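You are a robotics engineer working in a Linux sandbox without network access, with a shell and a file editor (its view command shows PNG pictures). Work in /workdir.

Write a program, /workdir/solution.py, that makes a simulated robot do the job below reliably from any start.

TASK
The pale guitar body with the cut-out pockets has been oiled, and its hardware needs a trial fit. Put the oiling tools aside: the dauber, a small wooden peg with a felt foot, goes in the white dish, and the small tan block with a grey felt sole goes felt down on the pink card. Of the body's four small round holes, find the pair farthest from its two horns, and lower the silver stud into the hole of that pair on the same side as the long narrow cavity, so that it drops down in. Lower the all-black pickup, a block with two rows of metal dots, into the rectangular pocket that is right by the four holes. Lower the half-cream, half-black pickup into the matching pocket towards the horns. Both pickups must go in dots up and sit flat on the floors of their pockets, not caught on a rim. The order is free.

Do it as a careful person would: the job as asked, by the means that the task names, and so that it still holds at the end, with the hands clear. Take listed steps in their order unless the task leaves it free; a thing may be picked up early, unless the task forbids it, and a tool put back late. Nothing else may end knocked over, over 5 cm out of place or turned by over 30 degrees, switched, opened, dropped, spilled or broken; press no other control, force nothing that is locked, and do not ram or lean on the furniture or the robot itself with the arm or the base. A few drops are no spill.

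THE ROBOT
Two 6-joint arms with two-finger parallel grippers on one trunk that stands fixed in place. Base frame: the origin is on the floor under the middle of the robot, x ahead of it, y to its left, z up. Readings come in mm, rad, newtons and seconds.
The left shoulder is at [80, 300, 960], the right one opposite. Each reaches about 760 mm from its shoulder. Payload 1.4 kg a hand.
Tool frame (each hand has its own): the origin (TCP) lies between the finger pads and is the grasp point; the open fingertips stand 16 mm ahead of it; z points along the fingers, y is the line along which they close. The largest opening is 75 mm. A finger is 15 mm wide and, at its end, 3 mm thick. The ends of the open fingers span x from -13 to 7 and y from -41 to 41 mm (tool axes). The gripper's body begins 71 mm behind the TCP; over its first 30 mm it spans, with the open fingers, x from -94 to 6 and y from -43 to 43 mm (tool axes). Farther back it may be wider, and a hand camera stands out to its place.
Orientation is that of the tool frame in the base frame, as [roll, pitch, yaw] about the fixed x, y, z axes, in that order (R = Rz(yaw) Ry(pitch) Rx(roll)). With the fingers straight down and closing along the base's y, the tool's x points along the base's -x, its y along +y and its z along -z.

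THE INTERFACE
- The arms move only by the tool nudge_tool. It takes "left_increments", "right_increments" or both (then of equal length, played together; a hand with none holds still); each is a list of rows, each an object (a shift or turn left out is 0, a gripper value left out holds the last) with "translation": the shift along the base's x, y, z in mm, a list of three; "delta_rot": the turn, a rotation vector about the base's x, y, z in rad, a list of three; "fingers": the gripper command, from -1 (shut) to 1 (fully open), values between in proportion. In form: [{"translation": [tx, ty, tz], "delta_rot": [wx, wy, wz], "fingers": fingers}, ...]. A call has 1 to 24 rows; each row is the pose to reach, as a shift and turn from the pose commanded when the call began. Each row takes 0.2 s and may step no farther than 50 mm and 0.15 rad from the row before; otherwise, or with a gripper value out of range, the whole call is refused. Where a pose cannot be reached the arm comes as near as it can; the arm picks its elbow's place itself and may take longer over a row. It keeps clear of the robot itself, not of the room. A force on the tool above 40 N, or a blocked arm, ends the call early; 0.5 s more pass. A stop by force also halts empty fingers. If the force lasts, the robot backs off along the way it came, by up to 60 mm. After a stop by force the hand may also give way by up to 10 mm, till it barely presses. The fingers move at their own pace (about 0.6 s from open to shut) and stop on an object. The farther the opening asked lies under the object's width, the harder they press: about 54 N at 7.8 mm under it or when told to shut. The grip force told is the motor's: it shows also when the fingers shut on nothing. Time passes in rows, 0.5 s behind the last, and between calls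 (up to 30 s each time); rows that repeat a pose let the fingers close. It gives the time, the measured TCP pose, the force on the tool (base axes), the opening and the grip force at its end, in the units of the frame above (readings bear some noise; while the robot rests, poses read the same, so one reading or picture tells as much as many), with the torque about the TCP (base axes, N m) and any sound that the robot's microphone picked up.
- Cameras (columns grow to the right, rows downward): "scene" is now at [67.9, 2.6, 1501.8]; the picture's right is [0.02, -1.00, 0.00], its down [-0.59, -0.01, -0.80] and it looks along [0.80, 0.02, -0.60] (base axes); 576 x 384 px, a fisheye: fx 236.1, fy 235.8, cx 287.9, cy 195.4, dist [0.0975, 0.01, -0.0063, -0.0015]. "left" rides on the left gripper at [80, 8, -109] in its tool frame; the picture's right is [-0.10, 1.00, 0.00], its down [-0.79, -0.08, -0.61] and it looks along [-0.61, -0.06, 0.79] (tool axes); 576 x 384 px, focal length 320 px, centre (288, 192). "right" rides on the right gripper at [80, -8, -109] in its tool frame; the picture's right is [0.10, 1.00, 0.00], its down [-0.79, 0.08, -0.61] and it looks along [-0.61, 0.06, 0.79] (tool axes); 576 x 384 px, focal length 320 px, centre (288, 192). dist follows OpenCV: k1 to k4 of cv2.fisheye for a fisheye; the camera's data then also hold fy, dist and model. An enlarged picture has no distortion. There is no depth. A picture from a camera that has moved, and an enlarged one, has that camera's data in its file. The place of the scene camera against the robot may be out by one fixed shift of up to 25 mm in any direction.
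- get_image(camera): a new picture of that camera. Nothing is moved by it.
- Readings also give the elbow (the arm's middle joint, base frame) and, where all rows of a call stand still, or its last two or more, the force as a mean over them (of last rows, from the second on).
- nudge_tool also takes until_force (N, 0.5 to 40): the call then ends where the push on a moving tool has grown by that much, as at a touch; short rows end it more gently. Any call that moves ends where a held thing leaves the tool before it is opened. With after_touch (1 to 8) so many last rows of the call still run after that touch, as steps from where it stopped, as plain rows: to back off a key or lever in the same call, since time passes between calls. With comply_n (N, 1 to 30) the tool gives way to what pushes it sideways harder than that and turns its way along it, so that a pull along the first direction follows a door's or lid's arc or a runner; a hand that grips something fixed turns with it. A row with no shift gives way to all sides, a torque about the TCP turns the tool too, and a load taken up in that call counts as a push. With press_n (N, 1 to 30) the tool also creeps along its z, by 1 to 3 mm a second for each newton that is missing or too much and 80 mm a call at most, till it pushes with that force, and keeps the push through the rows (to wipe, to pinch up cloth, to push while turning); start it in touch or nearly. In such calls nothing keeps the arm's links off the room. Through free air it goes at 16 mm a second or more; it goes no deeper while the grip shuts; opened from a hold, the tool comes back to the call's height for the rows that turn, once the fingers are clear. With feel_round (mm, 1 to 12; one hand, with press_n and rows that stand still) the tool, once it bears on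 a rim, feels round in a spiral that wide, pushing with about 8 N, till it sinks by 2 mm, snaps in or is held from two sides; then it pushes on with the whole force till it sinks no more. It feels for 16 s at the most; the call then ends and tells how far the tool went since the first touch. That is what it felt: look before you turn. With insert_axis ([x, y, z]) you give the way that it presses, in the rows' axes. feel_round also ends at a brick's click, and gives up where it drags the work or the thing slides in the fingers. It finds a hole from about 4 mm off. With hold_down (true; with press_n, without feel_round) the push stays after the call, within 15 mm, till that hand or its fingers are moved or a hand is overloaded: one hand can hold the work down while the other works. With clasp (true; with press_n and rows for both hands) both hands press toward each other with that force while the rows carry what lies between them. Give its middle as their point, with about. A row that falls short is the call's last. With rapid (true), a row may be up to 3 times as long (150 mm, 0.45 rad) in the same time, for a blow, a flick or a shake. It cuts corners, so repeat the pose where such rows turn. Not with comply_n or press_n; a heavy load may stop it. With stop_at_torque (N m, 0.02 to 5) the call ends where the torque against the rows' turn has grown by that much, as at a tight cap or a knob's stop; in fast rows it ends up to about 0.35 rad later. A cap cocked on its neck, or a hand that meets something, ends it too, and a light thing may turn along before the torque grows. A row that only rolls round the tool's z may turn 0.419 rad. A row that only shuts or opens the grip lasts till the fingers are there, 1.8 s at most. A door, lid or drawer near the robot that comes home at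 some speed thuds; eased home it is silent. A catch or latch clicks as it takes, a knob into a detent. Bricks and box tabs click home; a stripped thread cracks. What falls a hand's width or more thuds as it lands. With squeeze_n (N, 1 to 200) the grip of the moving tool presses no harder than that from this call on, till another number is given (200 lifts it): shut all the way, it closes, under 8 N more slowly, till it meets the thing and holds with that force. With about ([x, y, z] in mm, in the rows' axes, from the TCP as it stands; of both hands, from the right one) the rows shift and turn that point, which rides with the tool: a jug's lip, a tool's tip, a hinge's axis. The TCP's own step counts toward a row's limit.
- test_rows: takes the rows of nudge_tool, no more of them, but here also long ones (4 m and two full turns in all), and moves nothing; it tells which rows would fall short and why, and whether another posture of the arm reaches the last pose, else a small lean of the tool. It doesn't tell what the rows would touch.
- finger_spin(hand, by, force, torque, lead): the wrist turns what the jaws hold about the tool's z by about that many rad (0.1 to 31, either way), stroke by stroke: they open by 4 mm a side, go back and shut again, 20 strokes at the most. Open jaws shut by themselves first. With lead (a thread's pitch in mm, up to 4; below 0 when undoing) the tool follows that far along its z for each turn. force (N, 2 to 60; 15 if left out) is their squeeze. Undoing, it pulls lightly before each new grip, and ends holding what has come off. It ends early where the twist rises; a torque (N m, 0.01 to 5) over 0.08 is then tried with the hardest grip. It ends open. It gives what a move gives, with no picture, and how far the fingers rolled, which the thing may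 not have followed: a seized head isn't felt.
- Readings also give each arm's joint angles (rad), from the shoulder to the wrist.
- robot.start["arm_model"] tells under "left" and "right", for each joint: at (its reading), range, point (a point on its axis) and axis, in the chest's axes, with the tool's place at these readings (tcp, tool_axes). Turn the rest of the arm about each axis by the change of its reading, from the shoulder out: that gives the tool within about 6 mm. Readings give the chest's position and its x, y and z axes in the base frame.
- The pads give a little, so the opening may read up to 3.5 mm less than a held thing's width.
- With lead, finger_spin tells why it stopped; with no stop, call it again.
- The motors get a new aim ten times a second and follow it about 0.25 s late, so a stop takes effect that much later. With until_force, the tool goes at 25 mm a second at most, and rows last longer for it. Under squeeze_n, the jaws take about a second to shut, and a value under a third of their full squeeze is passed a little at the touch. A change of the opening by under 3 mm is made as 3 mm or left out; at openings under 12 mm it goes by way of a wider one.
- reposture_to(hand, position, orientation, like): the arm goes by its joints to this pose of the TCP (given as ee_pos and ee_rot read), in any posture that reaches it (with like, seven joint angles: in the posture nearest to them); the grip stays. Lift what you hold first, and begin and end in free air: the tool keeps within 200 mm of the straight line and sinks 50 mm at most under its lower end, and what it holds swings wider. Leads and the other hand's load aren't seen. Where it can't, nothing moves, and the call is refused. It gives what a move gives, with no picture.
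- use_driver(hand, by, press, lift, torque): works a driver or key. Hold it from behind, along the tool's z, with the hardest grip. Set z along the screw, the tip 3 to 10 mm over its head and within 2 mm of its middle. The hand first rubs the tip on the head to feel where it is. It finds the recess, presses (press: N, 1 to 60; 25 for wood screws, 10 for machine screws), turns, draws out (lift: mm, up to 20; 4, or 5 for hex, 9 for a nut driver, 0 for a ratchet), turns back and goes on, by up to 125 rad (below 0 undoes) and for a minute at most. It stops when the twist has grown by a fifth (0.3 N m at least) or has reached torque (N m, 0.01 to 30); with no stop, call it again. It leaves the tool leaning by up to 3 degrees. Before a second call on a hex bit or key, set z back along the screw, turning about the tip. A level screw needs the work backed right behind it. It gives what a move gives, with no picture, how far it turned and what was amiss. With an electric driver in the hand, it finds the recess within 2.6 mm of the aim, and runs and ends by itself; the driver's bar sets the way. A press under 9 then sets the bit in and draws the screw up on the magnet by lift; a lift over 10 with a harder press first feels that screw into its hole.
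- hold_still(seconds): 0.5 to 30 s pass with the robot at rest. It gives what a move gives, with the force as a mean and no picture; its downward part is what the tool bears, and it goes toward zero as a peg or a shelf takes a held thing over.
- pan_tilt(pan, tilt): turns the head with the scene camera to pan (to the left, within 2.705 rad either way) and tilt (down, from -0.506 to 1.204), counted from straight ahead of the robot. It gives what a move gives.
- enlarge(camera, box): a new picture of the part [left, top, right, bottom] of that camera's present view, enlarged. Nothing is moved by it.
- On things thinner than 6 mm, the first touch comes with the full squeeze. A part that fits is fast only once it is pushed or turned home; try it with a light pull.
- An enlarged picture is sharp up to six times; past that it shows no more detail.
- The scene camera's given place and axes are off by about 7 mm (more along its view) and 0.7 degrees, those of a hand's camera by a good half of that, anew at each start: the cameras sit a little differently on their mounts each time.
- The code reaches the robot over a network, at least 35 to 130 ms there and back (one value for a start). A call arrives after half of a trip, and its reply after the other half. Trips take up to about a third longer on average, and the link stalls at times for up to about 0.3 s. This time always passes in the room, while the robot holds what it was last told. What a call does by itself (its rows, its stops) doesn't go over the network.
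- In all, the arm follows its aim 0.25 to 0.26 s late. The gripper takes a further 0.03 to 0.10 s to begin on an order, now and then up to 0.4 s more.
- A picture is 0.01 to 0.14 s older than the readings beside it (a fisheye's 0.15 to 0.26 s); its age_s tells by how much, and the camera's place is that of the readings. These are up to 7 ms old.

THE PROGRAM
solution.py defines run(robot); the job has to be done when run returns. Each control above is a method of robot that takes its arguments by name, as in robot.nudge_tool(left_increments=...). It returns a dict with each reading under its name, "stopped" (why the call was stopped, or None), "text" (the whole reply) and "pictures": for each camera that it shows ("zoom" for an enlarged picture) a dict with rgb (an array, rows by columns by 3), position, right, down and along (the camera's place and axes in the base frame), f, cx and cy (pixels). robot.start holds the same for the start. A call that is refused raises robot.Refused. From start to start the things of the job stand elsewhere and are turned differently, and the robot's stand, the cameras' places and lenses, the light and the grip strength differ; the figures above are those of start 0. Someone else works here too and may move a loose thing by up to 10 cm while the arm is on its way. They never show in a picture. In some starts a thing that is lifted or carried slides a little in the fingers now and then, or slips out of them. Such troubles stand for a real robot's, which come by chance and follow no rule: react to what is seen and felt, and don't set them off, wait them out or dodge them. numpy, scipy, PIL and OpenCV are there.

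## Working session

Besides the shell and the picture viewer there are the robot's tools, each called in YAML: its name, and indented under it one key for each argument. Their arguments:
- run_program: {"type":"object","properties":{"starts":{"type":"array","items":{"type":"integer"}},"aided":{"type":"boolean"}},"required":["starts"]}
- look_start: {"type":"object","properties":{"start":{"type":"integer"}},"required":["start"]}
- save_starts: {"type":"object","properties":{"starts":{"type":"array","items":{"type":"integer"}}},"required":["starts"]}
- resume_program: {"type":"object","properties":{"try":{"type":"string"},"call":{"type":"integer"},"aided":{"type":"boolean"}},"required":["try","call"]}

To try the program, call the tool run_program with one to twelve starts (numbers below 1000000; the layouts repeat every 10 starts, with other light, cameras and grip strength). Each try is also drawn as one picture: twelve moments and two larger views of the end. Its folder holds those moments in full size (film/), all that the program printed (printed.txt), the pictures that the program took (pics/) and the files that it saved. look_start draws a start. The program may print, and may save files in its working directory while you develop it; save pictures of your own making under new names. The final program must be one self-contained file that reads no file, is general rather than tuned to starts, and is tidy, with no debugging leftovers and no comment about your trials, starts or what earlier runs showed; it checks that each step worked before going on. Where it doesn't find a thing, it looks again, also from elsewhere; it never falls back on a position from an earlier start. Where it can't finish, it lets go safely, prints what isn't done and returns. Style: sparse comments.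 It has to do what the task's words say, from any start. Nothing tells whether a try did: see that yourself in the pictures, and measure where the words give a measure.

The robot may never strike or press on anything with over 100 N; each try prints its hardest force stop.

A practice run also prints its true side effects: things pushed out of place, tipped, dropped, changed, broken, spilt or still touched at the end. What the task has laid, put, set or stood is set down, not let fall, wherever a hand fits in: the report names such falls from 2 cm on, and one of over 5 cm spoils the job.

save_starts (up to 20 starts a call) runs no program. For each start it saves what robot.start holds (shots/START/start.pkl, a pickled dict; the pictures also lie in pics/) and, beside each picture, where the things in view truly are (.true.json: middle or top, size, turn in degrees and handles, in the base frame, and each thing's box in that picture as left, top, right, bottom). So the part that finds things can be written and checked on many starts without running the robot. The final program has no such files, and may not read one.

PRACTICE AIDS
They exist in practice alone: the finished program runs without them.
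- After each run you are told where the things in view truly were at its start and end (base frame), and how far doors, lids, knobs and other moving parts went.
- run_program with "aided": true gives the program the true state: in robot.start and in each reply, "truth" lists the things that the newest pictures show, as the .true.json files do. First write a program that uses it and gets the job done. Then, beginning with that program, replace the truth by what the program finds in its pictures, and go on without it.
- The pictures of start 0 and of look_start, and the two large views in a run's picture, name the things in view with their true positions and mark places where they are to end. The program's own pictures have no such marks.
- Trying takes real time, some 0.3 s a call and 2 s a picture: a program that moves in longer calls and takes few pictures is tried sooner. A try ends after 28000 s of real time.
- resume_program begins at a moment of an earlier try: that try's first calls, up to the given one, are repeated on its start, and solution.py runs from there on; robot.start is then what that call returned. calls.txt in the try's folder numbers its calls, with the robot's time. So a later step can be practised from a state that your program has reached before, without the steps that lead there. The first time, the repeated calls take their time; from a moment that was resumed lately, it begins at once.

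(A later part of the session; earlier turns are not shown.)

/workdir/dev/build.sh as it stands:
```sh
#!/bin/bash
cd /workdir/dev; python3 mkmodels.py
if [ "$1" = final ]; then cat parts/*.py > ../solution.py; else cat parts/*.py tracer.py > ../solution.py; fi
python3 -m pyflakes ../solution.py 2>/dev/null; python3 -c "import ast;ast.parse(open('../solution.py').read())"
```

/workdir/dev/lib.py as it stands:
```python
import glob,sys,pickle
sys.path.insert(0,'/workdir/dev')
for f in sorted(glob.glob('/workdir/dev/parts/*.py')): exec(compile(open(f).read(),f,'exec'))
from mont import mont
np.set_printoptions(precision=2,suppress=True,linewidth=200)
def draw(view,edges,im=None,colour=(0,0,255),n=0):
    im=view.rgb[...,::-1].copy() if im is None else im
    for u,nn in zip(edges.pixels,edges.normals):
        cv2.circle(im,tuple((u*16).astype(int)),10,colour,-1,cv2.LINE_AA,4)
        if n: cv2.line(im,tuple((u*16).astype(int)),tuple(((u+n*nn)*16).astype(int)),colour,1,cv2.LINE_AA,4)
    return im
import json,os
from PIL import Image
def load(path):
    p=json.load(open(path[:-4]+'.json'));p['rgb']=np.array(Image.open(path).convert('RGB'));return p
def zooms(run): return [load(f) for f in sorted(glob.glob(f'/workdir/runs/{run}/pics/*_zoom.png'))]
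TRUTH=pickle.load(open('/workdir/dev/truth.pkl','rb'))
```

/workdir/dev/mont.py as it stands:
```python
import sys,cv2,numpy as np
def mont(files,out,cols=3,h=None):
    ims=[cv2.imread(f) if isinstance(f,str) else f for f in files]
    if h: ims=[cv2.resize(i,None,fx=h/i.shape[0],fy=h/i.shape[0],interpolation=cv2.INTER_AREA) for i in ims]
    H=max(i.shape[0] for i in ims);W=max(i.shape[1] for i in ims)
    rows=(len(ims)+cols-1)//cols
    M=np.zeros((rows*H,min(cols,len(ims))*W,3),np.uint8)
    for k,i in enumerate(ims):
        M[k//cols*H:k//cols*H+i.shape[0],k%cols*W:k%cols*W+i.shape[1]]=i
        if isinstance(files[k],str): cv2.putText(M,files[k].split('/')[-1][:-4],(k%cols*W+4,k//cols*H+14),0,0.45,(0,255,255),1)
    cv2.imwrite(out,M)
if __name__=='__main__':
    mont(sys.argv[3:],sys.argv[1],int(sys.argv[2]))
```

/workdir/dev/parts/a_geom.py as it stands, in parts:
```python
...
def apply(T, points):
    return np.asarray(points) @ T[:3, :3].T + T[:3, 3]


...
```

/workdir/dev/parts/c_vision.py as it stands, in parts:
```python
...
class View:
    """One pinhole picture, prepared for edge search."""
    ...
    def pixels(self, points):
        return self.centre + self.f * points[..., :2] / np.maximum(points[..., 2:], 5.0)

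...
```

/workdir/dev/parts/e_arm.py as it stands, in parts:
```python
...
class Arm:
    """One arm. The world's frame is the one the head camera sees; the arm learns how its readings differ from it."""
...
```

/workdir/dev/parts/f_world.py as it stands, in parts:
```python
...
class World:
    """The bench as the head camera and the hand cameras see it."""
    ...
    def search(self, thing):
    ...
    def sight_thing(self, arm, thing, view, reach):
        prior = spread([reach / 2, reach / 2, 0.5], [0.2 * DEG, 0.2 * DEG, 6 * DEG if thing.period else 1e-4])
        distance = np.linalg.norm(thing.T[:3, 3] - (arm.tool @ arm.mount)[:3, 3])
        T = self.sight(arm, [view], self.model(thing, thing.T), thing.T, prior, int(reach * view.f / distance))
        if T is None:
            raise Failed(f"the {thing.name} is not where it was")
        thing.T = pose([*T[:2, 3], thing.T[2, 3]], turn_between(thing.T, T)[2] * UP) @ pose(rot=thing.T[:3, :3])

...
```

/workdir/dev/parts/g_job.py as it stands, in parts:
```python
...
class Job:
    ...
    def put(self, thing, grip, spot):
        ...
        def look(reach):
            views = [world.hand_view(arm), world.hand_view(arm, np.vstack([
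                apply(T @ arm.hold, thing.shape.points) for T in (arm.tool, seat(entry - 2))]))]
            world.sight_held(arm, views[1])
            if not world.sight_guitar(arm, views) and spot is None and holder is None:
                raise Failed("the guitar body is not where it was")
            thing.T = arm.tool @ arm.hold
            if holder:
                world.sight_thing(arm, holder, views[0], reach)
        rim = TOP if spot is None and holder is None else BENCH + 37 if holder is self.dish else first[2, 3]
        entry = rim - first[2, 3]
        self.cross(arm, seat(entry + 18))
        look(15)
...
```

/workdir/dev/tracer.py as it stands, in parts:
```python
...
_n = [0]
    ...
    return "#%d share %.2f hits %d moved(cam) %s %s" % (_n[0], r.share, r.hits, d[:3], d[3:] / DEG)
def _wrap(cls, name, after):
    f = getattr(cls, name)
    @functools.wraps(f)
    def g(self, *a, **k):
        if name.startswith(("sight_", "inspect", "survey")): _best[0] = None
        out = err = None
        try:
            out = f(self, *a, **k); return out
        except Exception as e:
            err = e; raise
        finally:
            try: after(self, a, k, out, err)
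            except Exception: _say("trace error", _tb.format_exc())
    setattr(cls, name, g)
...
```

run_program:
  starts: [21]

```text
start 21: the program crashed; ended at 52 s after 39 calls; force stops 0; side effects: oil dauber is still touched; picture: runs/012_start21/film.png
truly, at the start (base frame, mm): lower tailpiece hole top [522.0, 28.0, 916.0], turned -15.0 degrees; felt oil dauber middle [564.0, -163.0, 943.0], turned -90.0 degrees; felt waxing block middle [530.0, 140.0, 958.0], turned -90.0 degrees; build card middle [460.0, 447.0, 901.0], turned 138.0 degrees; black pickup middle [567.0, 328.0, 910.0], turned -121.0 degrees; bridge pickup pocket top [563.0, -55.0, 924.0], turned -90.0 degrees; cream striped pickup middle [460.0, -270.0, 910.0], turned -90.0 degrees; neck pickup pocket top [564.0, -153.0, 924.0], turned -90.0 degrees; tool drawer middle [600.0, 370.0, 740.0], slid to 0.0 (shut 0.0, open 360.0); hardware drawer middle [600.0, -410.0, 740.0], slid to 0.0 (shut 0.0, open 360.0); guitar body middle [569.0, -56.0, 921.0], turned -90.0 degrees; drilled stud holder middle [705.0, -400.0, 911.0], turned -108.0 degrees; clamp drawer middle [600.0, -20.0, 740.0], slid to 0.0 (shut 0.0, open 360.0)
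truly, at the end (base frame, mm): bridge stud middle [550.0, -250.0, 918.0], turned -90.0 degrees; lower tailpiece hole top [522.0, 28.0, 916.0], turned -15.0 degrees; felt oil dauber middle [501.0, -415.0, 988.0], turned -118.0 degrees; white oil dish middle [501.0, -419.0, 918.0], turned 48.0 degrees; felt waxing block middle [530.0, 140.0, 958.0], turned -90.0 degrees; build card middle [460.0, 447.0, 901.0], turned 138.0 degrees; black pickup middle [567.0, 328.0, 910.0], turned -121.0 degrees; bridge pickup pocket top [563.0, -55.0, 924.0], turned -90.0 degrees; cream striped pickup middle [460.0, -270.0, 910.0], turned -90.0 degrees; neck pickup pocket top [564.0, -153.0, 924.0], turned -90.0 degrees; drilled stud holder middle [705.0, -400.0, 911.0], turned -108.0 degrees; hardware drawer middle [600.0, -410.0, 740.0], slid to 0.0 (shut 0.0, open 360.0); sanding block middle [808.0, -267.0, 915.0], turned -10.0 degrees; maple board middle fret middle [862.0, -375.0, 916.0], slid to 0.0 (shut 0.0, open 2.0); rosewood board middle fret middle [855.0, -495.0, 916.0], slid to 0.0 (shut 0.0, open 2.0); maple practice fretboard middle [862.0, -375.0, 908.0], turned -104.0 degrees
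truly, parts that move: tool drawer slides from 0 (shut) to 360 (open) mm: 0 at the start, 0 to 0 on the way, 0 at the end; hardware drawer slides from 0 (shut) to 360 (open) mm: 0 at the start, 0 to 0 on the way, 0 at the end; clamp drawer slides from 0 (shut) to 360 (open) mm: 0 at the start, 0 to 0 on the way, 0 at the end; maple board middle fret slides from 0 (shut) to 2 (open) mm: 0 at the start, 0 to 0 on the way, 0 at the end; rosewood board middle fret slides from 0 (shut) to 2 (open) mm: 0 at the start, 0 to 0 on the way, 0 at the end
put dauber the white dish is not where it was
the white dish is not where it was
Traceback (most recent call last):
  File "solution.py", line 1115, in run
    Job(robot).work()
    ~~~~~~~~~~~~~~~^^
  File "solution.py", line 1108, in work
    if self.step(thing):
       ~~~~~~~~~^^^^^^^
  File "solution.py", line 1085, in step
    self.put(thing, place, spot)
    ~~~~~~~~^^^^^^^^^^^^^^^^^^^^
  File "solution.py", line 1154, in g
    out = f(self, *a, **k); return out
  File "solution.py", line 1052, in put
    look(15)
    ~~~~^^^^
  File "solution.py", line 1048, in look
    world.sight_thing(arm, holder, views[0], reach)
    ~~~~~~~~~~~~~~~~~^^^^^^^^^^^^^^^^^^^^^^^^^^^^^^
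  File "solution.py", line 1154, in g
    out = f(self, *a, **k); return out
  File "solution.py", line 847, in sight_thing
    raise Failed(f"the {thing.name} is not where it was")
<run_path>.Failed: the white dish is not where it was
```

```bash
cd /workdir; sed -n '/take dauber/,$p' runs/012_start21/trace.txt; python3 dev/mont.py m.png 2 runs/012_start21/fit_01[789]*.jpg
```

```text
take dauber ok
    send r 3 t 48.4 miss [-0.1  0.1 -2.5] gap 16.4 F [-10.3, -3.0, -5.4] room 0.29 [ -11.9 -106.6   72.7] head 14.9 tilt 30.0 roll -0.2  
    send r 9 t 50.8 miss [ 0.7 -0.5 -8.2] gap 16.0 F [6.0, -1.5, 3.8] room 0.82 [ -77.  -361.2   67. ] head -15.3 tilt 28.9 roll -0.6  
    send r 1 t 51.5 miss [-0.  -0.6 -0.9] gap 16.0 F [8.9, -1.5, 3.4] room 0.84 [ -77.6 -361.3   70.6] head -15.3 tilt 29.9 roll -0.5  
  held #17 share 0.84 hits 158 moved(cam) [-0.4  1.3 -3.6] [ 3.1  0.1 -0.2] [ -76.  -362.6   14.7] yaw -30.4 lean 3.4 pad in thing [-0.1  0.1 50.6] 
  guitar True #18 share 1.00 hits 59 moved(cam) [-5.1  0.3  3.7] [-0.  -0.2  0.1] tool [ -78.7 -356.    71.2] head -15.1 tilt 29.9 roll -0.4
  thing white dish #19 share 0.49 hits 80 moved(cam) [-0.6  0.  -1.6] [-0.  -0.  -0.1] [ -72.9 -362.   -42. ] yaw -0.3 lean 0.0 the white dish is not where it was
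put dauber the white dish is not where it was
```

View /workdir/m.png

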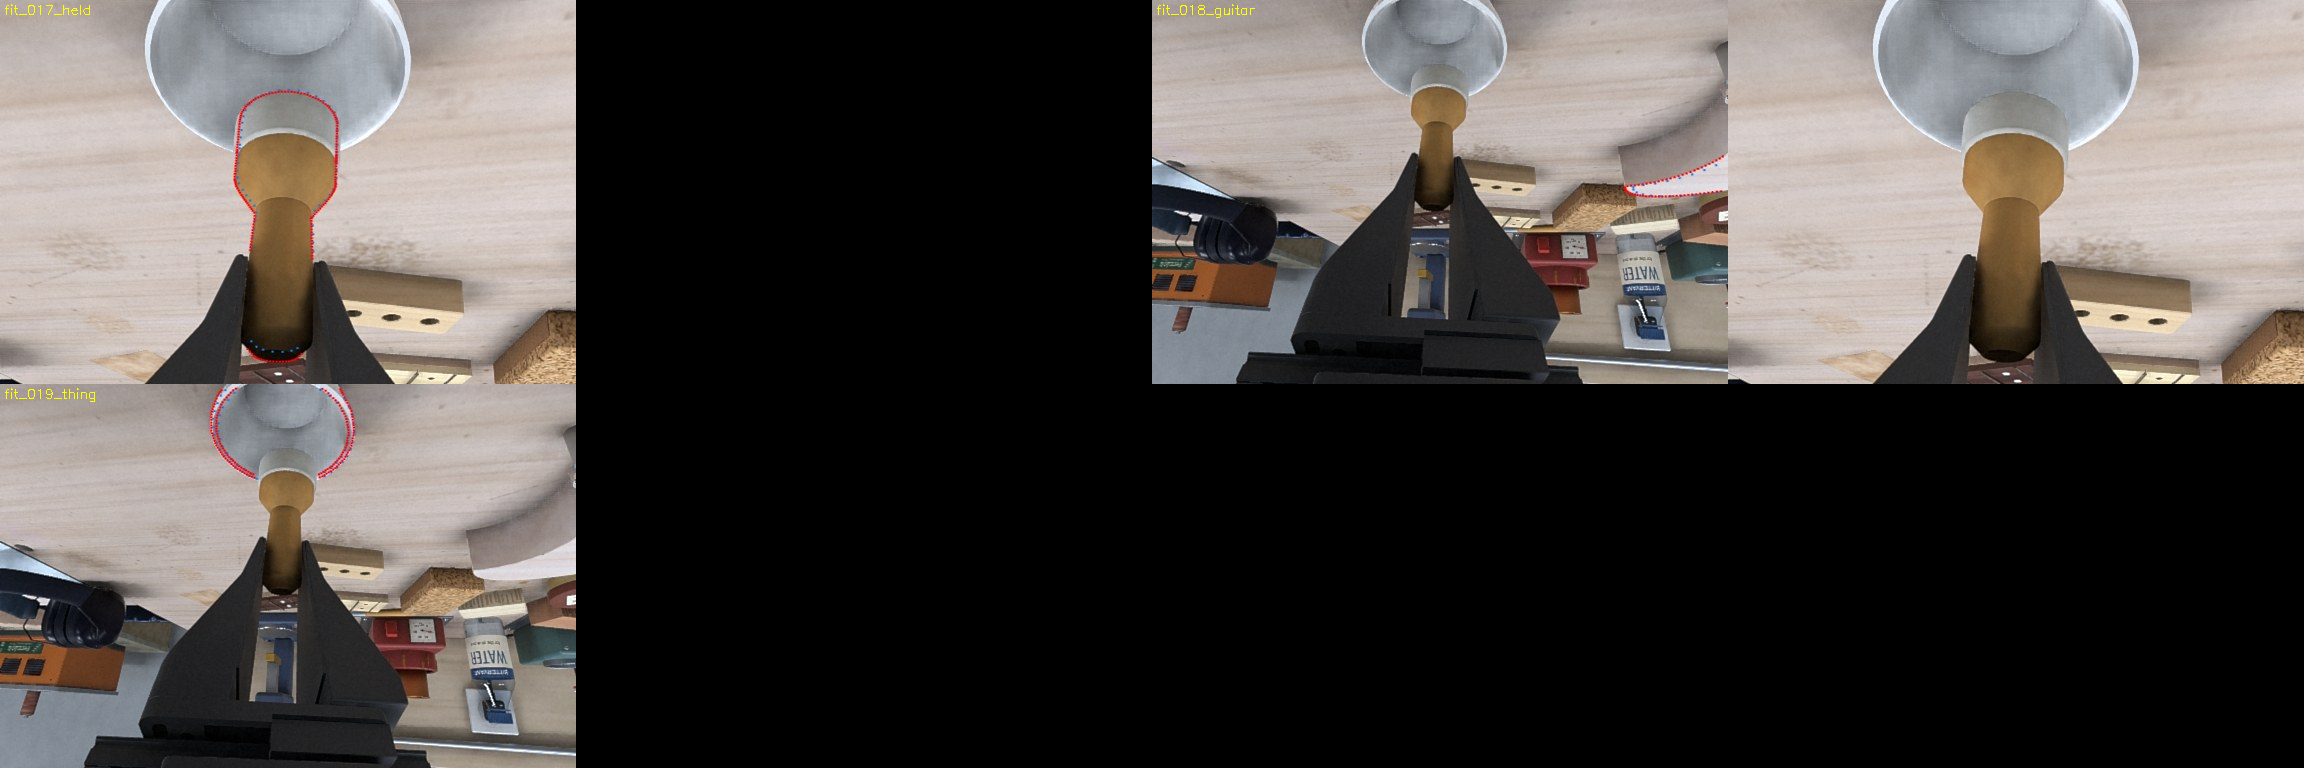

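```bash
cd /workdir; python3 - <<'E'
p='dev/tracer.py';s=open(p).read()
s=s.replace('''        out = err = None
        try:''','''        out = err = None
        if name.startswith("sight_"): _snap(name, self, a, k)
        try:''')
s=s.replace('''def _wrap(cls, name, after):''','''def _pack(v):
    if isinstance(v, View): return ("view", cv2.imencode(".png", v.rgb)[1].tobytes(), v.f, v.centre, v.told, cv2.imencode(".png", v.hidden)[1].tobytes())
    if isinstance(v, Thing): return ("thing", v.name)
    if isinstance(v, Arm): return ("arm", v.side, {k: _pack(getattr(v, k)) for k in ("told_mount", "mount", "error", "cov", "last_look", "held", "hold", "lens")}, {k: x for k, x in v.state.items() if k != "pictures"})
    if isinstance(v, list): return [_pack(x) for x in v]
    return v
def _snap(name, w, a, k):
    _pk.dump(dict(name=name, guitar=w.guitar, eye_error=w.eye_error, things={t.name: t.T for t in w.things}, args=[_pack(x) for x in a], kw=k), open("snap_%03d.pkl" % (_n[0] + 1), "wb"))
def _wrap(cls, name, after):''')
open(p,'w').write(s)
p='dev/lib.py';s=open(p).read()
s+='''
def _view(v):
    _,png,f,c,told,hid=v
    view=View(dict(rgb=cv2.imdecode(np.frombuffer(png,np.uint8),1),f=f,cx=c[0]+.5,cy=c[1]+.5,position=told[:3,3],right=told[:3,0],down=told[:3,1],along=told[:3,2]))
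    view.hidden=cv2.imdecode(np.frombuffer(hid,np.uint8),0);return view
def snap(path):
    d=pickle.load(open(path,'rb'));w=World(None);w.guitar,w.eye_error=d['guitar'],d['eye_error']
    T={t.name:t for t in w.things}
    for n,x in d['things'].items(): T[n].T=x
    def un(v):
        if isinstance(v,list): return [un(x) for x in v]
        if isinstance(v,tuple) and v and isinstance(v[0],str):
            if v[0]=='view': return _view(v)
            if v[0]=='thing': return T[v[1]]
            if v[0]=='arm':
                a=Arm.__new__(Arm);a.side=v[1];a.sign=1 if v[1]=='left' else -1;a.shoulder=np.array([60.,300*a.sign,960]);a.state=v[3]
                for k,x in v[2].items(): setattr(a,k,un(x))
                return a
        return v
    return d['name'],w,un(d['args']),d['kw']
LAST=[]
_fit0=fit
def fit(views, model, place, prior, reaches, shift=None, start=None):
    r=_fit0(views, model, place, prior, reaches, shift, start);LAST[:]=[views,model,place(r.x),r,place(np.zeros(len(r.x)))];return r
def overlay(k=0,scale=1,crop=None):
    views,model,T,r,T0=LAST;v=views[k];e=model(v,T)
    im=cv2.resize(v.rgb[...,::-1],None,fx=scale,fy=scale,interpolation=cv2.INTER_CUBIC)
    if len(e.points)>2:
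        sc=v.f/apply(T,e.points)[:,2];miss,con=e.search(max(2,round(.7*np.median(sc))))
        ok=(con>1.2)&(np.abs(miss)<np.maximum(1.3,.5*sc))
        for u,o in zip(e.pixels,ok): cv2.circle(im,tuple((((u+.5)*scale-.5)*16).astype(int)),14,(0,200,0) if o else (0,0,255),-1,cv2.LINE_AA,4)
    if crop:
        lo=np.maximum((e.pixels.min(0)-15)*scale,0).astype(int);hi=((e.pixels.max(0)+15)*scale).astype(int);im=im[lo[1]:hi[1],lo[0]:hi[0]]
    return im
'''
open(p,'w').write(s)
p='dev/parts/f_world.py';s=open(p).read()
open(p,'w').write(s)
p='dev/parts/g_job.py';s=open(p).read()
s=s.replace('''            if holder:
                world.sight_thing(arm, holder, views[0], reach)''','''            if holder:
                try:
                    world.sight_thing(arm, holder, views[0], reach)
                except Failed as why:
                    print(why)''')
open(p,'w').write(s)
E
dev/build.sh
```

```text
(no output)
```

run_program:
  starts: [21]

```text
start 21: the program crashed; ended at 187 s after 176 calls; force stops 0; side effects: stud is still touched; picture: runs/013_start21/film.png
truly, at the start (base frame, mm): lower tailpiece hole top [522.0, 28.0, 916.0], turned -15.0 degrees; felt oil dauber middle [564.0, -163.0, 943.0], turned -90.0 degrees; felt waxing block middle [530.0, 140.0, 958.0], turned -90.0 degrees; build card middle [460.0, 447.0, 901.0], turned 138.0 degrees; black pickup middle [567.0, 328.0, 910.0], turned -121.0 degrees; bridge pickup pocket top [563.0, -55.0, 924.0], turned -90.0 degrees; cream striped pickup middle [460.0, -270.0, 910.0], turned -90.0 degrees; neck pickup pocket top [564.0, -153.0, 924.0], turned -90.0 degrees; tool drawer middle [600.0, 370.0, 740.0], slid to 0.0 (shut 0.0, open 360.0); hardware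 drawer middle [600.0, -410.0, 740.0], slid to 0.0 (shut 0.0, open 360.0); guitar body middle [569.0, -56.0, 921.0], turned -90.0 degrees; drilled stud holder middle [705.0, -400.0, 911.0], turned -108.0 degrees; clamp drawer middle [600.0, -20.0, 740.0], slid to 0.0 (shut 0.0, open 360.0)
truly, at the end (base frame, mm): bridge stud middle [525.0, 30.0, 958.0], turned -65.0 degrees; lower tailpiece hole top [522.0, 28.0, 916.0], turned -15.0 degrees; felt waxing block middle [460.0, 448.0, 918.0], turned -42.0 degrees; build card middle [460.0, 447.0, 901.0], turned 138.0 degrees; black pickup middle [562.0, -53.0, 934.0], turned -87.0 degrees; bridge pickup pocket top [563.0, -55.0, 924.0], turned -90.0 degrees; cream striped pickup middle [567.0, -154.0, 934.0], turned -89.0 degrees; guitar body middle [569.0, -56.0, 921.0], turned -90.0 degrees; clamp drawer middle [600.0, -20.0, 740.0], slid to 0.0 (shut 0.0, open 360.0); wax tin lid middle [792.0, -92.0, 920.0], turned -62.0 degrees; wood paring middle [745.0, 294.0, 901.0], turned -20.0 degrees; cream pickup bobbin middle [892.0, 45.0, 906.0], turned -102.0 degrees; black pickup bobbin middle [880.0, 130.0, 906.0], turned -55.0 degrees; rough heel block middle [887.0, -72.0, 917.0], turned 70.0 degrees; winder switch middle [924.0, -12.0, 930.0], turned to -14.0 degrees (shut -14.0, open 14.0); rough maple caul middle [867.0, -180.0, 911.0], turned 115.0 degrees
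truly, parts that move: tool drawer slides from 0 (shut) to 360 (open) mm: 0 at the start, 0 to 0 on the way, 0 at the end; hardware drawer slides from 0 (shut) to 360 (open) mm: 0 at the start, 0 to 0 on the way, 0 at the end; clamp drawer slides from 0 (shut) to 360 (open) mm: 0 at the start, 0 to 0 on the way, 0 at the end; maple board middle fret slides from 0 (shut) to 2 (open) mm: 0 at the start, 0 to 0 on the way, 0 at the end; rosewood board middle fret slides from 0 (shut) to 2 (open) mm: 0 at the start, 0 to 0 on the way, 0 at the end; bench scale tare button slides from 0 (shut) to 2 (open) mm: -0 at the start, -0 to -0 on the way, -0 at the end; winder switch turns from -14 (shut) to 14 (open) degrees: -14 at the start, -14 to -14 on the way, -14 at the end
put stud the stud does not go down
the stud does not go down
Traceback (most recent call last):
  File "solution.py", line 1118, in run
    Job(robot).work()
    ~~~~~~~~~~~~~~~^^
  File "solution.py", line 1111, in work
    if self.step(thing):
       ~~~~~~~~~^^^^^^^
  File "solution.py", line 1088, in step
    self.put(thing, place, spot)
    ~~~~~~~~^^^^^^^^^^^^^^^^^^^^
  File "solution.py", line 1166, in g
    out = f(self, *a, **k); return out
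  File "solution.py", line 1067, in put
    raise Failed(f"the {thing.name} does not go down")
<run_path>.Failed: the stud does not go down
```

```bash
cd /workdir; sed -n '/put felt block/,$p' runs/013_start21/trace.txt | cut -c1-190
```

```text
put felt block ok
    send l 6 t 94.3 miss [-0.5  1.3 -6.6] gap 69.1 F [1.0, 1.4, -2.4] room 1.04 [-121.7  482.6   49.8] head 46.8 tilt 32.3 roll 0.3  
    send l 10 t 96.9 miss [ 2.  -0.9  1.8] gap 69.1 F [-1.6, -2.6, -5.4] room 0.91 [-268.4  617.3  166.4] head 48.1 tilt 38.7 roll 1.1  
inspect cream and black pickup #30 share 0.96 hits 296 moved(cam) [-0.1  0.  -0. ] [0. 0. 0.] [-111.3 -212.   -42. ] yaw -0.6 lean 0.0
choose cream and black pickup ('right', '0.0 0.0', '[-116.1 -212.   -17.2] head -0.6 tilt 30.0 roll 0.0', '[ -8.1 -97.4  18.8] head 0.7 tilt 30.0 roll 0.0', False)
    send r 11 t 100.0 miss [-2.7  3.7  3.4] gap 52.1 F [-3.4, -1.7, 1.3] room 1.15 [-135.2 -208.1   41.2] head -0.7 tilt 30.0 roll 0.7  
  guitar True #31 share 0.97 hits 419 moved(cam) [ 0.6 -0.1 -0.5] [-0.1 -0.  -0. ] tool [-134.5 -208.8   41.2] head -0.7 tilt 29.9 roll 0.7
  thing cream and black pickup #32 share 0.98 hits 487 moved(cam) [ 0.4  1.  -1. ] [ 0.2 -0.  -0. ] [-110.9 -211.2  -42. ] yaw -0.6 lean 0.0 
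    send r 2 t 101.4 miss [0.6 0.7 1.2] gap 52.1 F [1.4, 0.3, 1.6] room 1.08 [-121.7 -210.4    6.1] head -0.6 tilt 29.9 roll 0.2  
  thing cream and black pickup #33 share 0.99 hits 683 moved(cam) [-1.4  0.2 -0.9] [ 0.2 -0.1  0.1] [-111.3 -212.3  -42. ] yaw -0.7 lean 0.0 
    send r 3 t 102.9 miss [ 1.  -0.1  0. ] gap 52.1 F [1.2, 0.5, 2.7] room 1.05 [-116.  -212.3  -14.1] head -0.7 tilt 29.9 roll -0.4  
    send r 1 t 103.7 miss [-0.5 -0.9  0. ] gap 52.1 F [2.0, 0.4, 2.9] room 1.04 [-116.6 -213.1  -16.5] head -0.7 tilt 29.9 roll -0.3  
  thing cream and black pickup #34 share 0.99 hits 764 moved(cam) [ 0.3 -0.3 -0.1] [0.1 0.  0. ] [-111.4 -212.1  -42. ] yaw -0.7 lean 0.0 
    send r 2 t 105.6 miss [ 0.1 -0.1 -0.1] gap 33.2 F [0.8, 0.6, 2.9] room 1.04 [-116.4 -213.3  -16.5] head -0.8 tilt 30.0 roll -0.2  
take cream and black pickup ok
    send r 3 t 107.0 miss [ -5.5   0.  -16.3] gap 33.2 F [-4.5, -0.5, -5.7] room 1.19 [-122.1 -213.3   23.6] head -0.7 tilt 27.9 roll -0.5  
    send r 2 t 107.9 miss [-0.3 -0.4  0.2] gap 33.2 F [0.3, 0.6, -3.4] room 1.22 [-117.9 -213.7   36.6] head -0.8 tilt 29.4 roll -0.3  
    send r 5 t 109.6 miss [ 2.8 -1.4  8.6] gap 33.2 F [-11.9, -4.4, -6.9] room 0.37 [ -5.5 -98.7  52. ] head 1.0 tilt 31.4 roll -0.2  
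  held #35 share 0.98 hits 406 moved(cam) [-0.2  0.1 -0.9] [ 0.4  0.5 -0.3] [ -0.5 -98.8  26.9] yaw 1.6 lean 1.0 pad in thing [ 0.3  0.2 19.8] 
  guitar True #36 share 0.93 hits 414 moved(cam) [4.4 1.9 0.3] [-0.8  0.   0.4] tool [  -5.3 -102.8   51.4] head 1.1 tilt 30.7 roll -0.6
    send r 3 t 111.3 miss [-1.  -1.8 -4. ] gap 33.2 F [3.9, 1.2, 0.4] room 0.44 [  -8.5 -100.    30.6] head 0.3 tilt 29.3 roll -0.7  
    send r 1 t 112.0 miss [ 0.1  0.9 -5.8] gap 33.2 F [5.9, 2.1, 1.1] room 0.47 [ -7.9 -96.8  24.6] head 0.2 tilt 29.5 roll -0.8  
    send r 1 t 112.8 miss [ 0.4 -0.2 -1.9] gap 33.2 F [6.7, 2.2, 1.1] room 0.50 [ -7.5 -97.2  27.1] head 0.0 tilt 30.4 roll -0.3  
    send r 1 t 113.5 miss [ 0.1  0.  -2.4] gap 33.2 F [1.3, 0.5, -2.3] room 0.50 [ -7.7 -97.1  27.1] head 0.0 tilt 30.4 roll -0.3  
    send r 1 t 114.3 miss [-0.1 -0.  -0.7] gap 33.2 F [-1.4, -0.7, -4.1] room 0.49 [ -7.9 -97.1  28.8] head 0.0 tilt 30.4 roll -0.3  
  held #37 share 0.97 hits 542 moved(cam) [-0.  -0.  -0.1] [ 0.1  0.  -0.2] [ -3.4 -97.4   3.7] yaw 0.6 lean 0.2 pad in thing [ 0.3  0.2 19.8] 
  guitar True #38 share 0.95 hits 340 moved(cam) [ 1.3  1.5 -0.7] [-0.2  0.1  0.1] tool [ -7.7 -98.3  27.5] head -0.0 tilt 30.3 roll -0.4
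    send r 1 t 115.5 miss [ 0.2 -0.8 -0.2] gap 33.2 F [0.7, -0.8, -3.8] room 0.49 [ -7.6 -98.1  27.8] head -0.0 tilt 30.3 roll -0.4  
    send r 1 t 116.2 miss [0.2 0.9 1.5] gap 33.2 F [4.1, 1.6, -1.5] room 0.49 [ -7.5 -96.4  29.6] head 0.3 tilt 30.5 roll 0.3  
    send r 1 t 117.0 miss [0.5 0.8 1.7] gap 33.2 F [4.5, 1.5, -0.1] room 0.49 [ -7.2 -96.2  30. ] head 0.2 tilt 30.6 roll 0.1  
    send r 1 t 117.8 miss [-0.4  0.4  1.2] gap 33.2 F [2.9, 0.5, -0.6] room 0.50 [ -8.1 -96.5  29.7] head 0.0 tilt 30.6 roll 0.2  
    send r 1 t 118.5 miss [-0.1  0.2  1.2] gap 33.2 F [6.4, 2.1, 0.3] room 0.50 [ -7.9 -96.8  29.7] head 0.0 tilt 30.6 roll 0.2  
    send r 2 t 119.5 miss [-0.8 -0.2 -1.7] gap 33.2 F [7.2, 2.6, 1.1] room 0.54 [ -8.6 -97.3  19.5] head -0.0 tilt 30.3 roll -0.2  
    send r 2 t 120.9 miss [-0.4 -0.3 -0.2] gap 44.1 F [-0.9, -0.6, -2.6] room 0.54 [ -9.  -97.6  19.3] head -0.0 tilt 30.2 roll -0.2  
put cream and black pickup ok
    send r 6 t 122.8 miss [ 4.1  1.3 15.6] gap 44.1 F [4.9, 1.6, 3.3] room 0.25 [-25.8 -95.9 104.5] head 0.3 tilt 32.7 roll 0.7  
    send r 15 t 126.3 miss [ 1.7 -3.3 -2. ] gap 44.1 F [4.1, -3.0, 3.0] room 0.92 [-269.7 -498.8  151. ] head -51.4 tilt 32.4 roll 3.5  
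inspect black pickup #39 share 0.86 hits 238 moved(cam) [ 0.1  0.1 -0. ] [0. 0. 0.] [  2.7 385.  -42. ] yaw 147.9 lean 0.0
choose black pickup ('left', '0.8 1.5', '[ -2.8 388.5 -19.7] head -32.1 tilt 55.0 roll 0.0', '[-11.4   1.5  16.3] head 1.0 tilt 55.0 roll 0.0', False)
    send l 14 t 130.0 miss [-6.5  0.8  4.9] gap 52.1 F [-1.2, -0.4, -0.9] room 0.69 [-32.3 403.7  40.1] head -32.1 tilt 54.9 roll -0.4  
  guitar True #40 share 0.90 hits 374 moved(cam) [-3.3 12.4  1.3] [-1.4 -0.1 -1. ] tool [-31.7 406.5  39.5] head -31.9 tilt 53.6 roll 0.6
  thing black pickup #41 share 0.97 hits 562 moved(cam) [-2.4  0.5  2.2] [ 0.1 -0.1  0.1] [  3.  381.7 -42. ] yaw 147.8 lean 0.0 
    send l 3 t 131.6 miss [4.5 1.  6.7] gap 52.1 F [0.1, 0.7, 2.1] room 0.69 [ -7.3 391.9   9.2] head -32.7 tilt 56.0 roll 0.8  
    send l 1 t 132.4 miss [ 0.8 -0.4 -0.6] gap 52.1 F [3.5, 1.3, 2.1] room 0.70 [-10.  390.7   3. ] head -32.2 tilt 55.4 roll -0.1  
  thing black pickup #42 share 0.98 hits 472 moved(cam) [ 0.7 -0.4  1.1] [ 0.1 -0.1 -0. ] [  3.6 381.8 -42. ] yaw 147.7 lean 0.0 
    send l 3 t 133.9 miss [-2.2 -1.1 -0.8] gap 52.1 F [-3.5, -0.6, 0.2] room 0.71 [ -5.3 385.  -17.6] head -32.5 tilt 54.6 roll -0.4  
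    send l 1 t 134.7 miss [1.6 1.  0.5] gap 52.1 F [-2.0, -0.1, 1.3] room 0.71 [ -1.  386.2 -18.7] head -32.4 tilt 55.3 roll 0.2  
    send l 1 t 135.4 miss [0.7 0.2 0.7] gap 52.1 F [-0.9, 0.7, 0.9] room 0.71 [ -1.  385.7 -18.8] head -32.5 tilt 55.2 roll 0.2  
  thing black pickup #43 share 0.58 hits 297 moved(cam) [ 0.1 -0.6 -0.7] [ 0.2 -0.4 -0. ] [  3.5 382.  -42. ] yaw 147.3 lean 0.0 
    send l 2 t 136.8 miss [ 0.6 -0.2  0.1] gap 33.4 F [0.6, 0.7, 1.9] room 0.71 [ -0.1 385.1 -18.2] head -32.2 tilt 55.5 roll 0.3  
take black pickup ok
    send l 3 t 138.2 miss [ -5.6  -0.8 -22.2] gap 33.4 F [0.2, 0.0, -4.0] room 0.71 [ -5.3 384.5  15. ] head -32.2 tilt 53.2 roll -2.0  
    send l 3 t 139.3 miss [-1.6  0.1 -2.6] gap 33.4 F [4.4, 1.0, -1.0] room 0.72 [ -2.7 385.1  30.5] head -31.8 tilt 54.4 roll -0.5  
    send l 1 t 140.1 miss [-0.1  0.4 -1.5] gap 33.4 F [-1.1, -1.2, -4.7] room 0.72 [ -0.7 385.6  34.9] head -31.8 tilt 54.8 roll -0.0  
    send l 18 t 144.3 miss [ 3.7 -0.7 17.1] gap 33.2 F [-10.8, 10.7, -5.2] room 0.11 [-7.   1.1 58.9] head -0.2 tilt 57.0 roll 2.9  
  held #44 share 0.74 hits 165 moved(cam) [-0.8 -3.4  0. ] [ 0.6 -0.4 -0. ] [-0.7  1.9 32. ] yaw 179.2 lean 2.9 pad in thing [-0.7 -0.5 24.3] 
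  guitar True #45 share 0.87 hits 483 moved(cam) [2.  1.  4.5] [-0.1  0.2  0.4] tool [-11.4  -0.1  57.3] head -0.4 tilt 56.9 roll 2.6
    send l 3 t 145.8 miss [ -1.8   0.1 -16. ] gap 33.2 F [3.5, -4.7, -1.3] room 0.25 [-12.4   1.4  20.9] head 1.2 tilt 55.0 roll 2.1  
    send l 2 t 146.8 miss [-0.7 -0.4 -4.5] gap 33.2 F [1.9, -2.1, -2.2] room 0.25 [-11.6   1.4  25.2] head 1.5 tilt 55.3 roll 1.2  
    send l 1 t 147.6 miss [ 0.1 -0.1  3.4] gap 33.2 F [2.4, -2.3, -1.5] room 0.29 [-10.9   1.8  34.2] head 1.7 tilt 56.4 roll 0.0  
  held #46 share 0.82 hits 264 moved(cam) [ 0.2  2.  -1.1] [-0.4 -0.2  0.1] [-6.1  1.5  9.1] yaw -179.1 lean 0.9 pad in thing [-2.2 -0.4 22.4] 
  guitar True #47 share 0.82 hits 394 moved(cam) [1.1 0.6 1.2] [ 0.1  0.1 -0. ] tool [-12.1   0.8  33.4] head 1.6 tilt 56.6 roll 0.1
    send l 1 t 148.9 miss [0.2 1.8 5.2] gap 33.2 F [-2.8, 2.2, -3.3] room 0.27 [-9.7  3.6 34.4] head 1.8 tilt 56.3 roll -0.2  
    send l 1 t 149.7 miss [ 0.9 -0.4 10.1] gap 33.2 F [-10.1, 9.1, -4.9] room 0.22 [-8.6  1.9 39.5] head 2.0 tilt 56.4 roll -0.5  
    send l 2 t 150.6 miss [-0.6 -0.6  0.7] gap 33.2 F [-5.3, 4.8, -2.5] room 0.25 [-9.8  1.3 31.1] head 1.6 tilt 55.9 roll -0.2  
    send l 1 t 151.4 miss [-0.4  0.5 -0.1] gap 33.2 F [-5.2, 5.2, -2.0] room 0.23 [-9.7  2.3 28.5] head 1.8 tilt 55.3 roll 0.2  
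    send l 2 t 152.4 miss [ 0.4 -0.4 -2.1] gap 33.2 F [5.0, -4.9, 0.7] room 0.28 [-8.9  1.5 16.5] head 1.7 tilt 55.3 roll 0.3  
    send l 2 t 153.8 miss [-1.9  3.7 -2.7] gap 44.1 F [-1.4, 1.4, -0.2] room 0.29 [-10.6   5.2  13.7] head 1.8 tilt 54.6 roll 1.3  
put black pickup ok
    send l 6 t 155.6 miss [ 9.1 -5.2  2.2] gap 44.1 F [5.7, -4.3, -0.2] room 0.25 [-35.9  -1.5  86.2] head 1.9 tilt 57.9 roll -1.9  
    send l 23 t 160.8 miss [-1.8  1.3  1.8] gap 44.1 F [1.3, 0.0, -1.1] room 0.91 [-274.   622.9  167.7] head 48.2 tilt 38.2 roll 1.8  
inspect stud #48 share 0.79 hits 62 moved(cam) [-0.1 -0.   0. ] [-0.  0. -0.] [ -21.6 -193.3  -42. ] yaw -0.3 lean 0.0
choose stud ('right', '0.1 0.1', '[ -27.2 -193.8   -4.4] head 5.5 tilt 40.0 roll 0.0', '[-51.6  82.4  37.6] head 34.8 tilt 40.0 roll 0.0', False)
    send r 14 t 164.6 miss [-1.4  2.8  4.7] gap 31.1 F [1.3, -0.8, 2.7] room 1.12 [ -49.7 -193.    55.3] head 5.6 tilt 40.2 roll 0.4  
  guitar True #49 share 0.98 hits 371 moved(cam) [-1.3 -2.   0.3] [ 0.2  0.  -0.1] tool [ -50.1 -191.7   56.6] head 5.6 tilt 40.5 roll 0.5
  thing stud #50 share 0.96 hits 205 moved(cam) [ 0.1  0.6 -0.8] [ 0.1 -0.  -0.1] [ -22. -193.  -42.] yaw -0.3 lean 0.0 
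    send r 3 t 166.2 miss [-0.4  2.5  1.7] gap 31.1 F [-0.8, 0.4, 1.9] room 1.18 [ -36.4 -191.9   19.3] head 5.6 tilt 40.3 roll 0.3  
    send r 1 t 167.0 miss [-1.   0.2 -2.6] gap 31.1 F [-1.6, -0.4, 0.5] room 1.18 [ -37.1 -193.6   15.4] head 5.6 tilt 39.6 roll -0.2  
  thing stud #51 share 0.89 hits 207 moved(cam) [-1.4  0.3 -1.1] [ 0.  -0.  -0.1] [ -22.6 -194.2  -42. ] yaw -0.3 lean 0.0 
    send r 3 t 168.3 miss [ 1.4 -0.7  2.9] gap 31.1 F [-0.4, 0.2, 1.3] room 1.19 [ -27.9 -195.5    1.4] head 5.5 tilt 40.1 roll -0.1  
    send r 1 t 169.1 miss [-0.6 -0.6 -0.1] gap 31.1 F [1.3, 0.2, 1.2] room 1.20 [ -28.7 -195.4   -3.3] head 5.5 tilt 40.0 roll -0.1  
  thing stud #52 share 0.92 hits 219 moved(cam) [ 0.3 -0.  -0. ] [ 0. -0. -0.] [ -22.6 -194.   -42. ] yaw -0.3 lean 0.0 
    send r 2 t 170.4 miss [0. 0. 0.] gap 11.3 F [-0.3, 0.5, 1.4] room 1.20 [ -28.7 -195.6   -3.3] head 5.5 tilt 40.0 roll -0.1  
take stud ok
    send r 3 t 171.8 miss [ -0.9   0.2 -17.1] gap 11.3 F [-2.4, -0.1, -4.1] room 1.03 [ -29.8 -195.4   35.9] head 5.6 tilt 38.3 roll -0.1  
    send r 2 t 172.8 miss [0.5 0.  0.7] gap 11.3 F [-0.2, 0.1, -2.1] room 1.01 [ -28.4 -195.5   50.1] head 5.5 tilt 39.6 roll -0.2  
    send r 9 t 175.1 miss [ 0.5 -3.6 12.9] gap 11.3 F [-10.3, -7.2, -5.5] room 0.47 [-51.5  78.6  69.5] head 34.7 tilt 41.5 roll -0.1  
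  held #53 share 1.00 hits 131 moved(cam) [ 0.8 -0.1  0.2] [0.3 0.3 1.5] [-45.9  83.5  30.8] yaw 28.9 lean 1.9 pad in thing [-0.9 -0.  34.5] 
  guitar True #54 share 0.97 hits 416 moved(cam) [2.5 0.4 1.5] [-0.1  0.1  0.3] tool [-51.2  76.1  69. ] head 34.7 tilt 41.4 roll -0.4
    send r 3 t 176.7 miss [-1.8  0.9  1. ] gap 11.3 F [-0.6, -0.5, 0.0] room 0.53 [-54.   81.7  49.9] head 34.7 tilt 40.6 roll -1.3  
    send r 1 t 177.5 miss [0.  0.1 3.4] gap 11.3 F [-0.4, -0.2, 0.6] room 0.53 [-52.8  82.1  48.5] head 34.7 tilt 40.6 roll -1.3  
    send r 1 t 178.2 miss [ 0.4  0.8 -0.7] gap 11.3 F [-1.5, -2.0, 0.7] room 0.54 [-52.2  82.8  44. ] head 34.6 tilt 40.6 roll -1.6  
  held #55 share 0.99 hits 172 moved(cam) [ 0.1  0.  -0. ] [-0.1  0.1  0.5] [-46.7  86.6   5.2] yaw 28.8 lean 0.5 pad in thing [-0.9  0.2 34.5] 
  guitar True #56 share 0.97 hits 405 moved(cam) [ 0.9 -0.   0.3] [-0.  0.  0.] tool [-51.9  82.   44.2] head 34.6 tilt 40.6 roll -1.6
    send r 1 t 179.4 miss [ 1.1 -0.1  0.4] gap 11.3 F [-2.4, -1.5, -0.1] room 0.54 [-51.4  82.   42.8] head 34.9 tilt 40.4 roll -1.9  
    send r 1 t 180.3 miss [ 2.   1.7 -2.1] gap 11.3 F [8.1, 5.2, 4.5] room 0.56 [-50.3  83.8  39.8] head 34.8 tilt 40.9 roll -2.1  
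    send r 1 t 181.0 miss [ 2.   1.6 -1.6] gap 11.3 F [2.9, 2.4, 1.2] room 0.56 [-50.1  84.1  39.7] head 34.8 tilt 41.1 roll -2.3  
    send r 1 t 181.8 miss [ 1.9  1.4 -1.5] gap 11.3 F [5.1, 3.1, 1.5] room 0.56 [-50.2  84.   39.8] head 34.8 tilt 41.1 roll -2.3  
    send r 1 t 182.6 miss [-1.5 -1.2 -1.4] gap 11.3 F [-7.4, -5.4, -4.0] room 0.55 [-53.7  81.3  40.2] head 34.8 tilt 40.0 roll -2.2  
    send r 2 t 183.5 miss [-0.1 -0.6 13.1] gap 11.3 F [3.2, 2.2, 2.1] room 0.60 [-52.8  81.5  38.5] head 34.7 tilt 41.2 roll -2.2  
    send r 2 t 184.6 miss [ 4.3  2.7 11.1] gap 11.3 F [0.2, -0.7, 5.4] room 0.64 [-48.1  84.9  35.8] head 34.7 tilt 42.9 roll -2.1  
    send r 2 t 185.6 miss [ 2.9  2.6 10.9] gap 11.3 F [0.0, 0.5, 5.0] room 0.64 [-48.6  85.4  35.1] head 34.8 tilt 42.9 roll -2.0  
    send r 2 t 186.5 miss [ 2.9  3.2 10. ] gap 11.3 F [-6.7, -5.4, 3.5] room 0.63 [-48.7  86.1  34.2] head 34.8 tilt 42.7 roll -2.0  
put stud the stud does not go down
```

```bash
cd /workdir; head -c 900 runs/013_start21/calls.txt; echo; cat dev/kin0.py | head -60; python3 - <<'E'
import pickle,glob
s=pickle.load(open(sorted(glob.glob('/workdir/shots/*/start.pkl'))[0],'rb'))
print(s['arm_model']['right'])
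print([k for k in s])
E
```

```text
1 1.5 s nudge_tool
2 5.1 s nudge_tool
3 6.4 s nudge_tool
4 9.8 s nudge_tool
5 10.9 s pan_tilt
6 11.0 s get_image
7 11.1 s enlarge
8 11.2 s enlarge
9 11.2 s enlarge
10 11.3 s enlarge
11 14.0 s enlarge
12 14.2 s enlarge
13 15.1 s enlarge
14 16.9 s enlarge
15 18.3 s enlarge
16 18.9 s enlarge
17 19.3 s enlarge
18 19.9 s enlarge
19 24.6 s nudge_tool
20 24.7 s get_image
21 30.6 s nudge_tool
22 34.3 s nudge_tool
23 34.4 s get_image
24 39.6 s nudge_tool
25 39.6 s enlarge
26 39.8 s enlarge
27 44.2 s nudge_tool
28 44.3 s get_image
29 44.5 s enlarge
30 45.6 s nudge_tool
31 46.4 s nudge_tool
32 46.5 s enlarge
33 47.8 s nudge_tool
34 48.6 s nudge_tool
35 49.4 s nudge_tool
36 50.1 s nudge_tool
37 50.9 s nudge_tool
38 51.7 s nudge_tool
39 51.7 s enlarge
40 53.0 s nudge_tool
41 54.2 s nudge_tool
42 56.6 s nudge_tool
43 57.4 s nudge_tool
44 57.4 s get_image
45 57.5 s enlarge
46 58.7 s nudge_tool
47 59.5 
import numpy as np, pickle
from scipy.spatial.transform import Rotation as Rot
st=pickle.load(open('/workdir/shots/0/start.pkl','rb'))
AM=st['arm_model']
def rotm(a,t):
    a=np.asarray(a,float); a=a/np.linalg.norm(a)
    K=np.array([[0,-a[2],a[1]],[a[2],0,-a[0]],[-a[1],a[0],0]])
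    return np.eye(3)+np.sin(t)*K+(1-np.cos(t))*K@K
class Kin:
    def __init__(s,m):
        idx=[0,1,3,4,5,6]
        s.at=np.array(m['at'])[idx]; s.rng=np.array(m['range'])[idx]
        s.pt=np.array(m['point'])[idx]+[0,0,960]; s.ax=np.array(m['axis'])[idx]
        s.tcp=np.array(m['tcp'])+[0,0,960]; s.R=np.array(m['tool_axes']).T
    def fk(s,q,jac=False):
        R=np.eye(3);t=np.zeros(3);A=[];P=[]
        for i in range(6):
            A.append(R@s.ax[i]);P.append(R@s.pt[i]+t)
            r=rotm(s.ax[i],q[i]-s.at[i])
            t=t+R@(s.pt[i]-r@s.pt[i]);R=R@r
        p=R@s.tcp+t;Rt=R@s.R
        if not jac: return p,Rt
        A=np.array(A);P=np.array(P)
        return p,Rt,np.vstack([np.cross(A,p-P).T,A.T*200])
    def ik(s,p,R,q0):
        q=np.array(q0,float)
        lo=s.rng[:,0].copy();hi=s.rng[:,1].copy();lo[2]=0.26
        for it in range(60):
            pp,RR,J=s.fk(q,True)
            e=np.r_[p-pp,200*Rot.from_matrix(R@RR.T).as_rotvec()]
            if np.linalg.norm(e)<0.2: return q,True
            dq=np.linalg.solve(J.T@J+25*np.eye(6),J.T@e)
            dq*=min(1,0.4/np.abs(dq).max())
            q=np.clip(q+dq,lo,hi)
        return q,False
def ori(psi,th):
    psi=np.radians(psi);th=np.radians(th)
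    z=np.array([np.sin(th)*np.cos(psi),np.sin(th)*np.sin(psi),-np.cos(th)])
    y=np.array([-np.sin(psi),np.cos(psi),0])
    return np.c_[np.cross(y,z),y,z]
if __name__=='__main__':
    K=Kin(AM['right'])
    for z in (950,):
      print('z',z,'rows delta, cols theta')
      ths=[-40,-30,-20,-10,0,10,20,30,35,40,45,50,55]
      print('     ',' '.join('%4d'%t for t in ths))
      for d in (0,15,30,45,60,75,90,105,120):
        row=[]
        for th in ths:
            best=0;q=K.at.copy();q[5]=-np.radians(d)*0
            for r in range(300,760,5):
                q2,ok=K.ik(np.array([60+r,-300,z]),ori(d,th),q)
                if ok: best=r;q=q2
                elif best: break
            row.append(best)
        print('%4d '%d,' '.join('%4d'%t for t in row))
{'at': [-0.00367, 0.46565, 0.0, 1.62734, 1.0465, 1.57778, -0.00506], 'range': [[-2.58309, 3.01942], [-1.53589, 2.05949], [0.0, 0.0], [0.03491, 3.05433], [-1.53589, 1.53589], [0.03491, 3.10669], [-2.05949, 2.05949]], 'point': [[60.0, -300.0, -40.9], [80.0, -300.0, 0.0], [80.0, -300.0, 0.0], [198.6, -300.5, 235.9], [440.8, -301.4, 165.7], [480.5, -301.6, 91.7], [441.0, -301.7, 56.4]], 'axis': [[0.0, 0.0, 1.0], [0.0037, 1.0, 0.0], [0.0, 0.0, 0.0], [0.0037, 1.0, 0.0], [0.0037, 1.0, 0.0], [-1.0, 0.0037, -0.0019], [0.0019, -0.0069, -1.0]], 'slides': [False, False, False, False, False, False, False], 'tcp': [397.3, -302.6, -74.7], 'tool_axes': [[-1.0, -0.0014, -0.0019], [-0.0013, 1.0, -0.0069], [0.0019, -0.0069, -1.0]]}
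['stopped', 'text', 'time_s', 'left_ee_pos', 'left_ee_rot', 'left_contact_force', 'left_moment', 'left_finger_gap', 'left_gripper_force', 'left_joint angles', 'left_elbow', 'right_ee_pos', 'right_ee_rot', 'right_contact_force', 'right_moment', 'right_finger_gap', 'right_gripper_force', 'right_joint angles', 'right_elbow', 'chest position', 'chest axes', 'head pan, tilt', 'pictures', 'arm_model']
```

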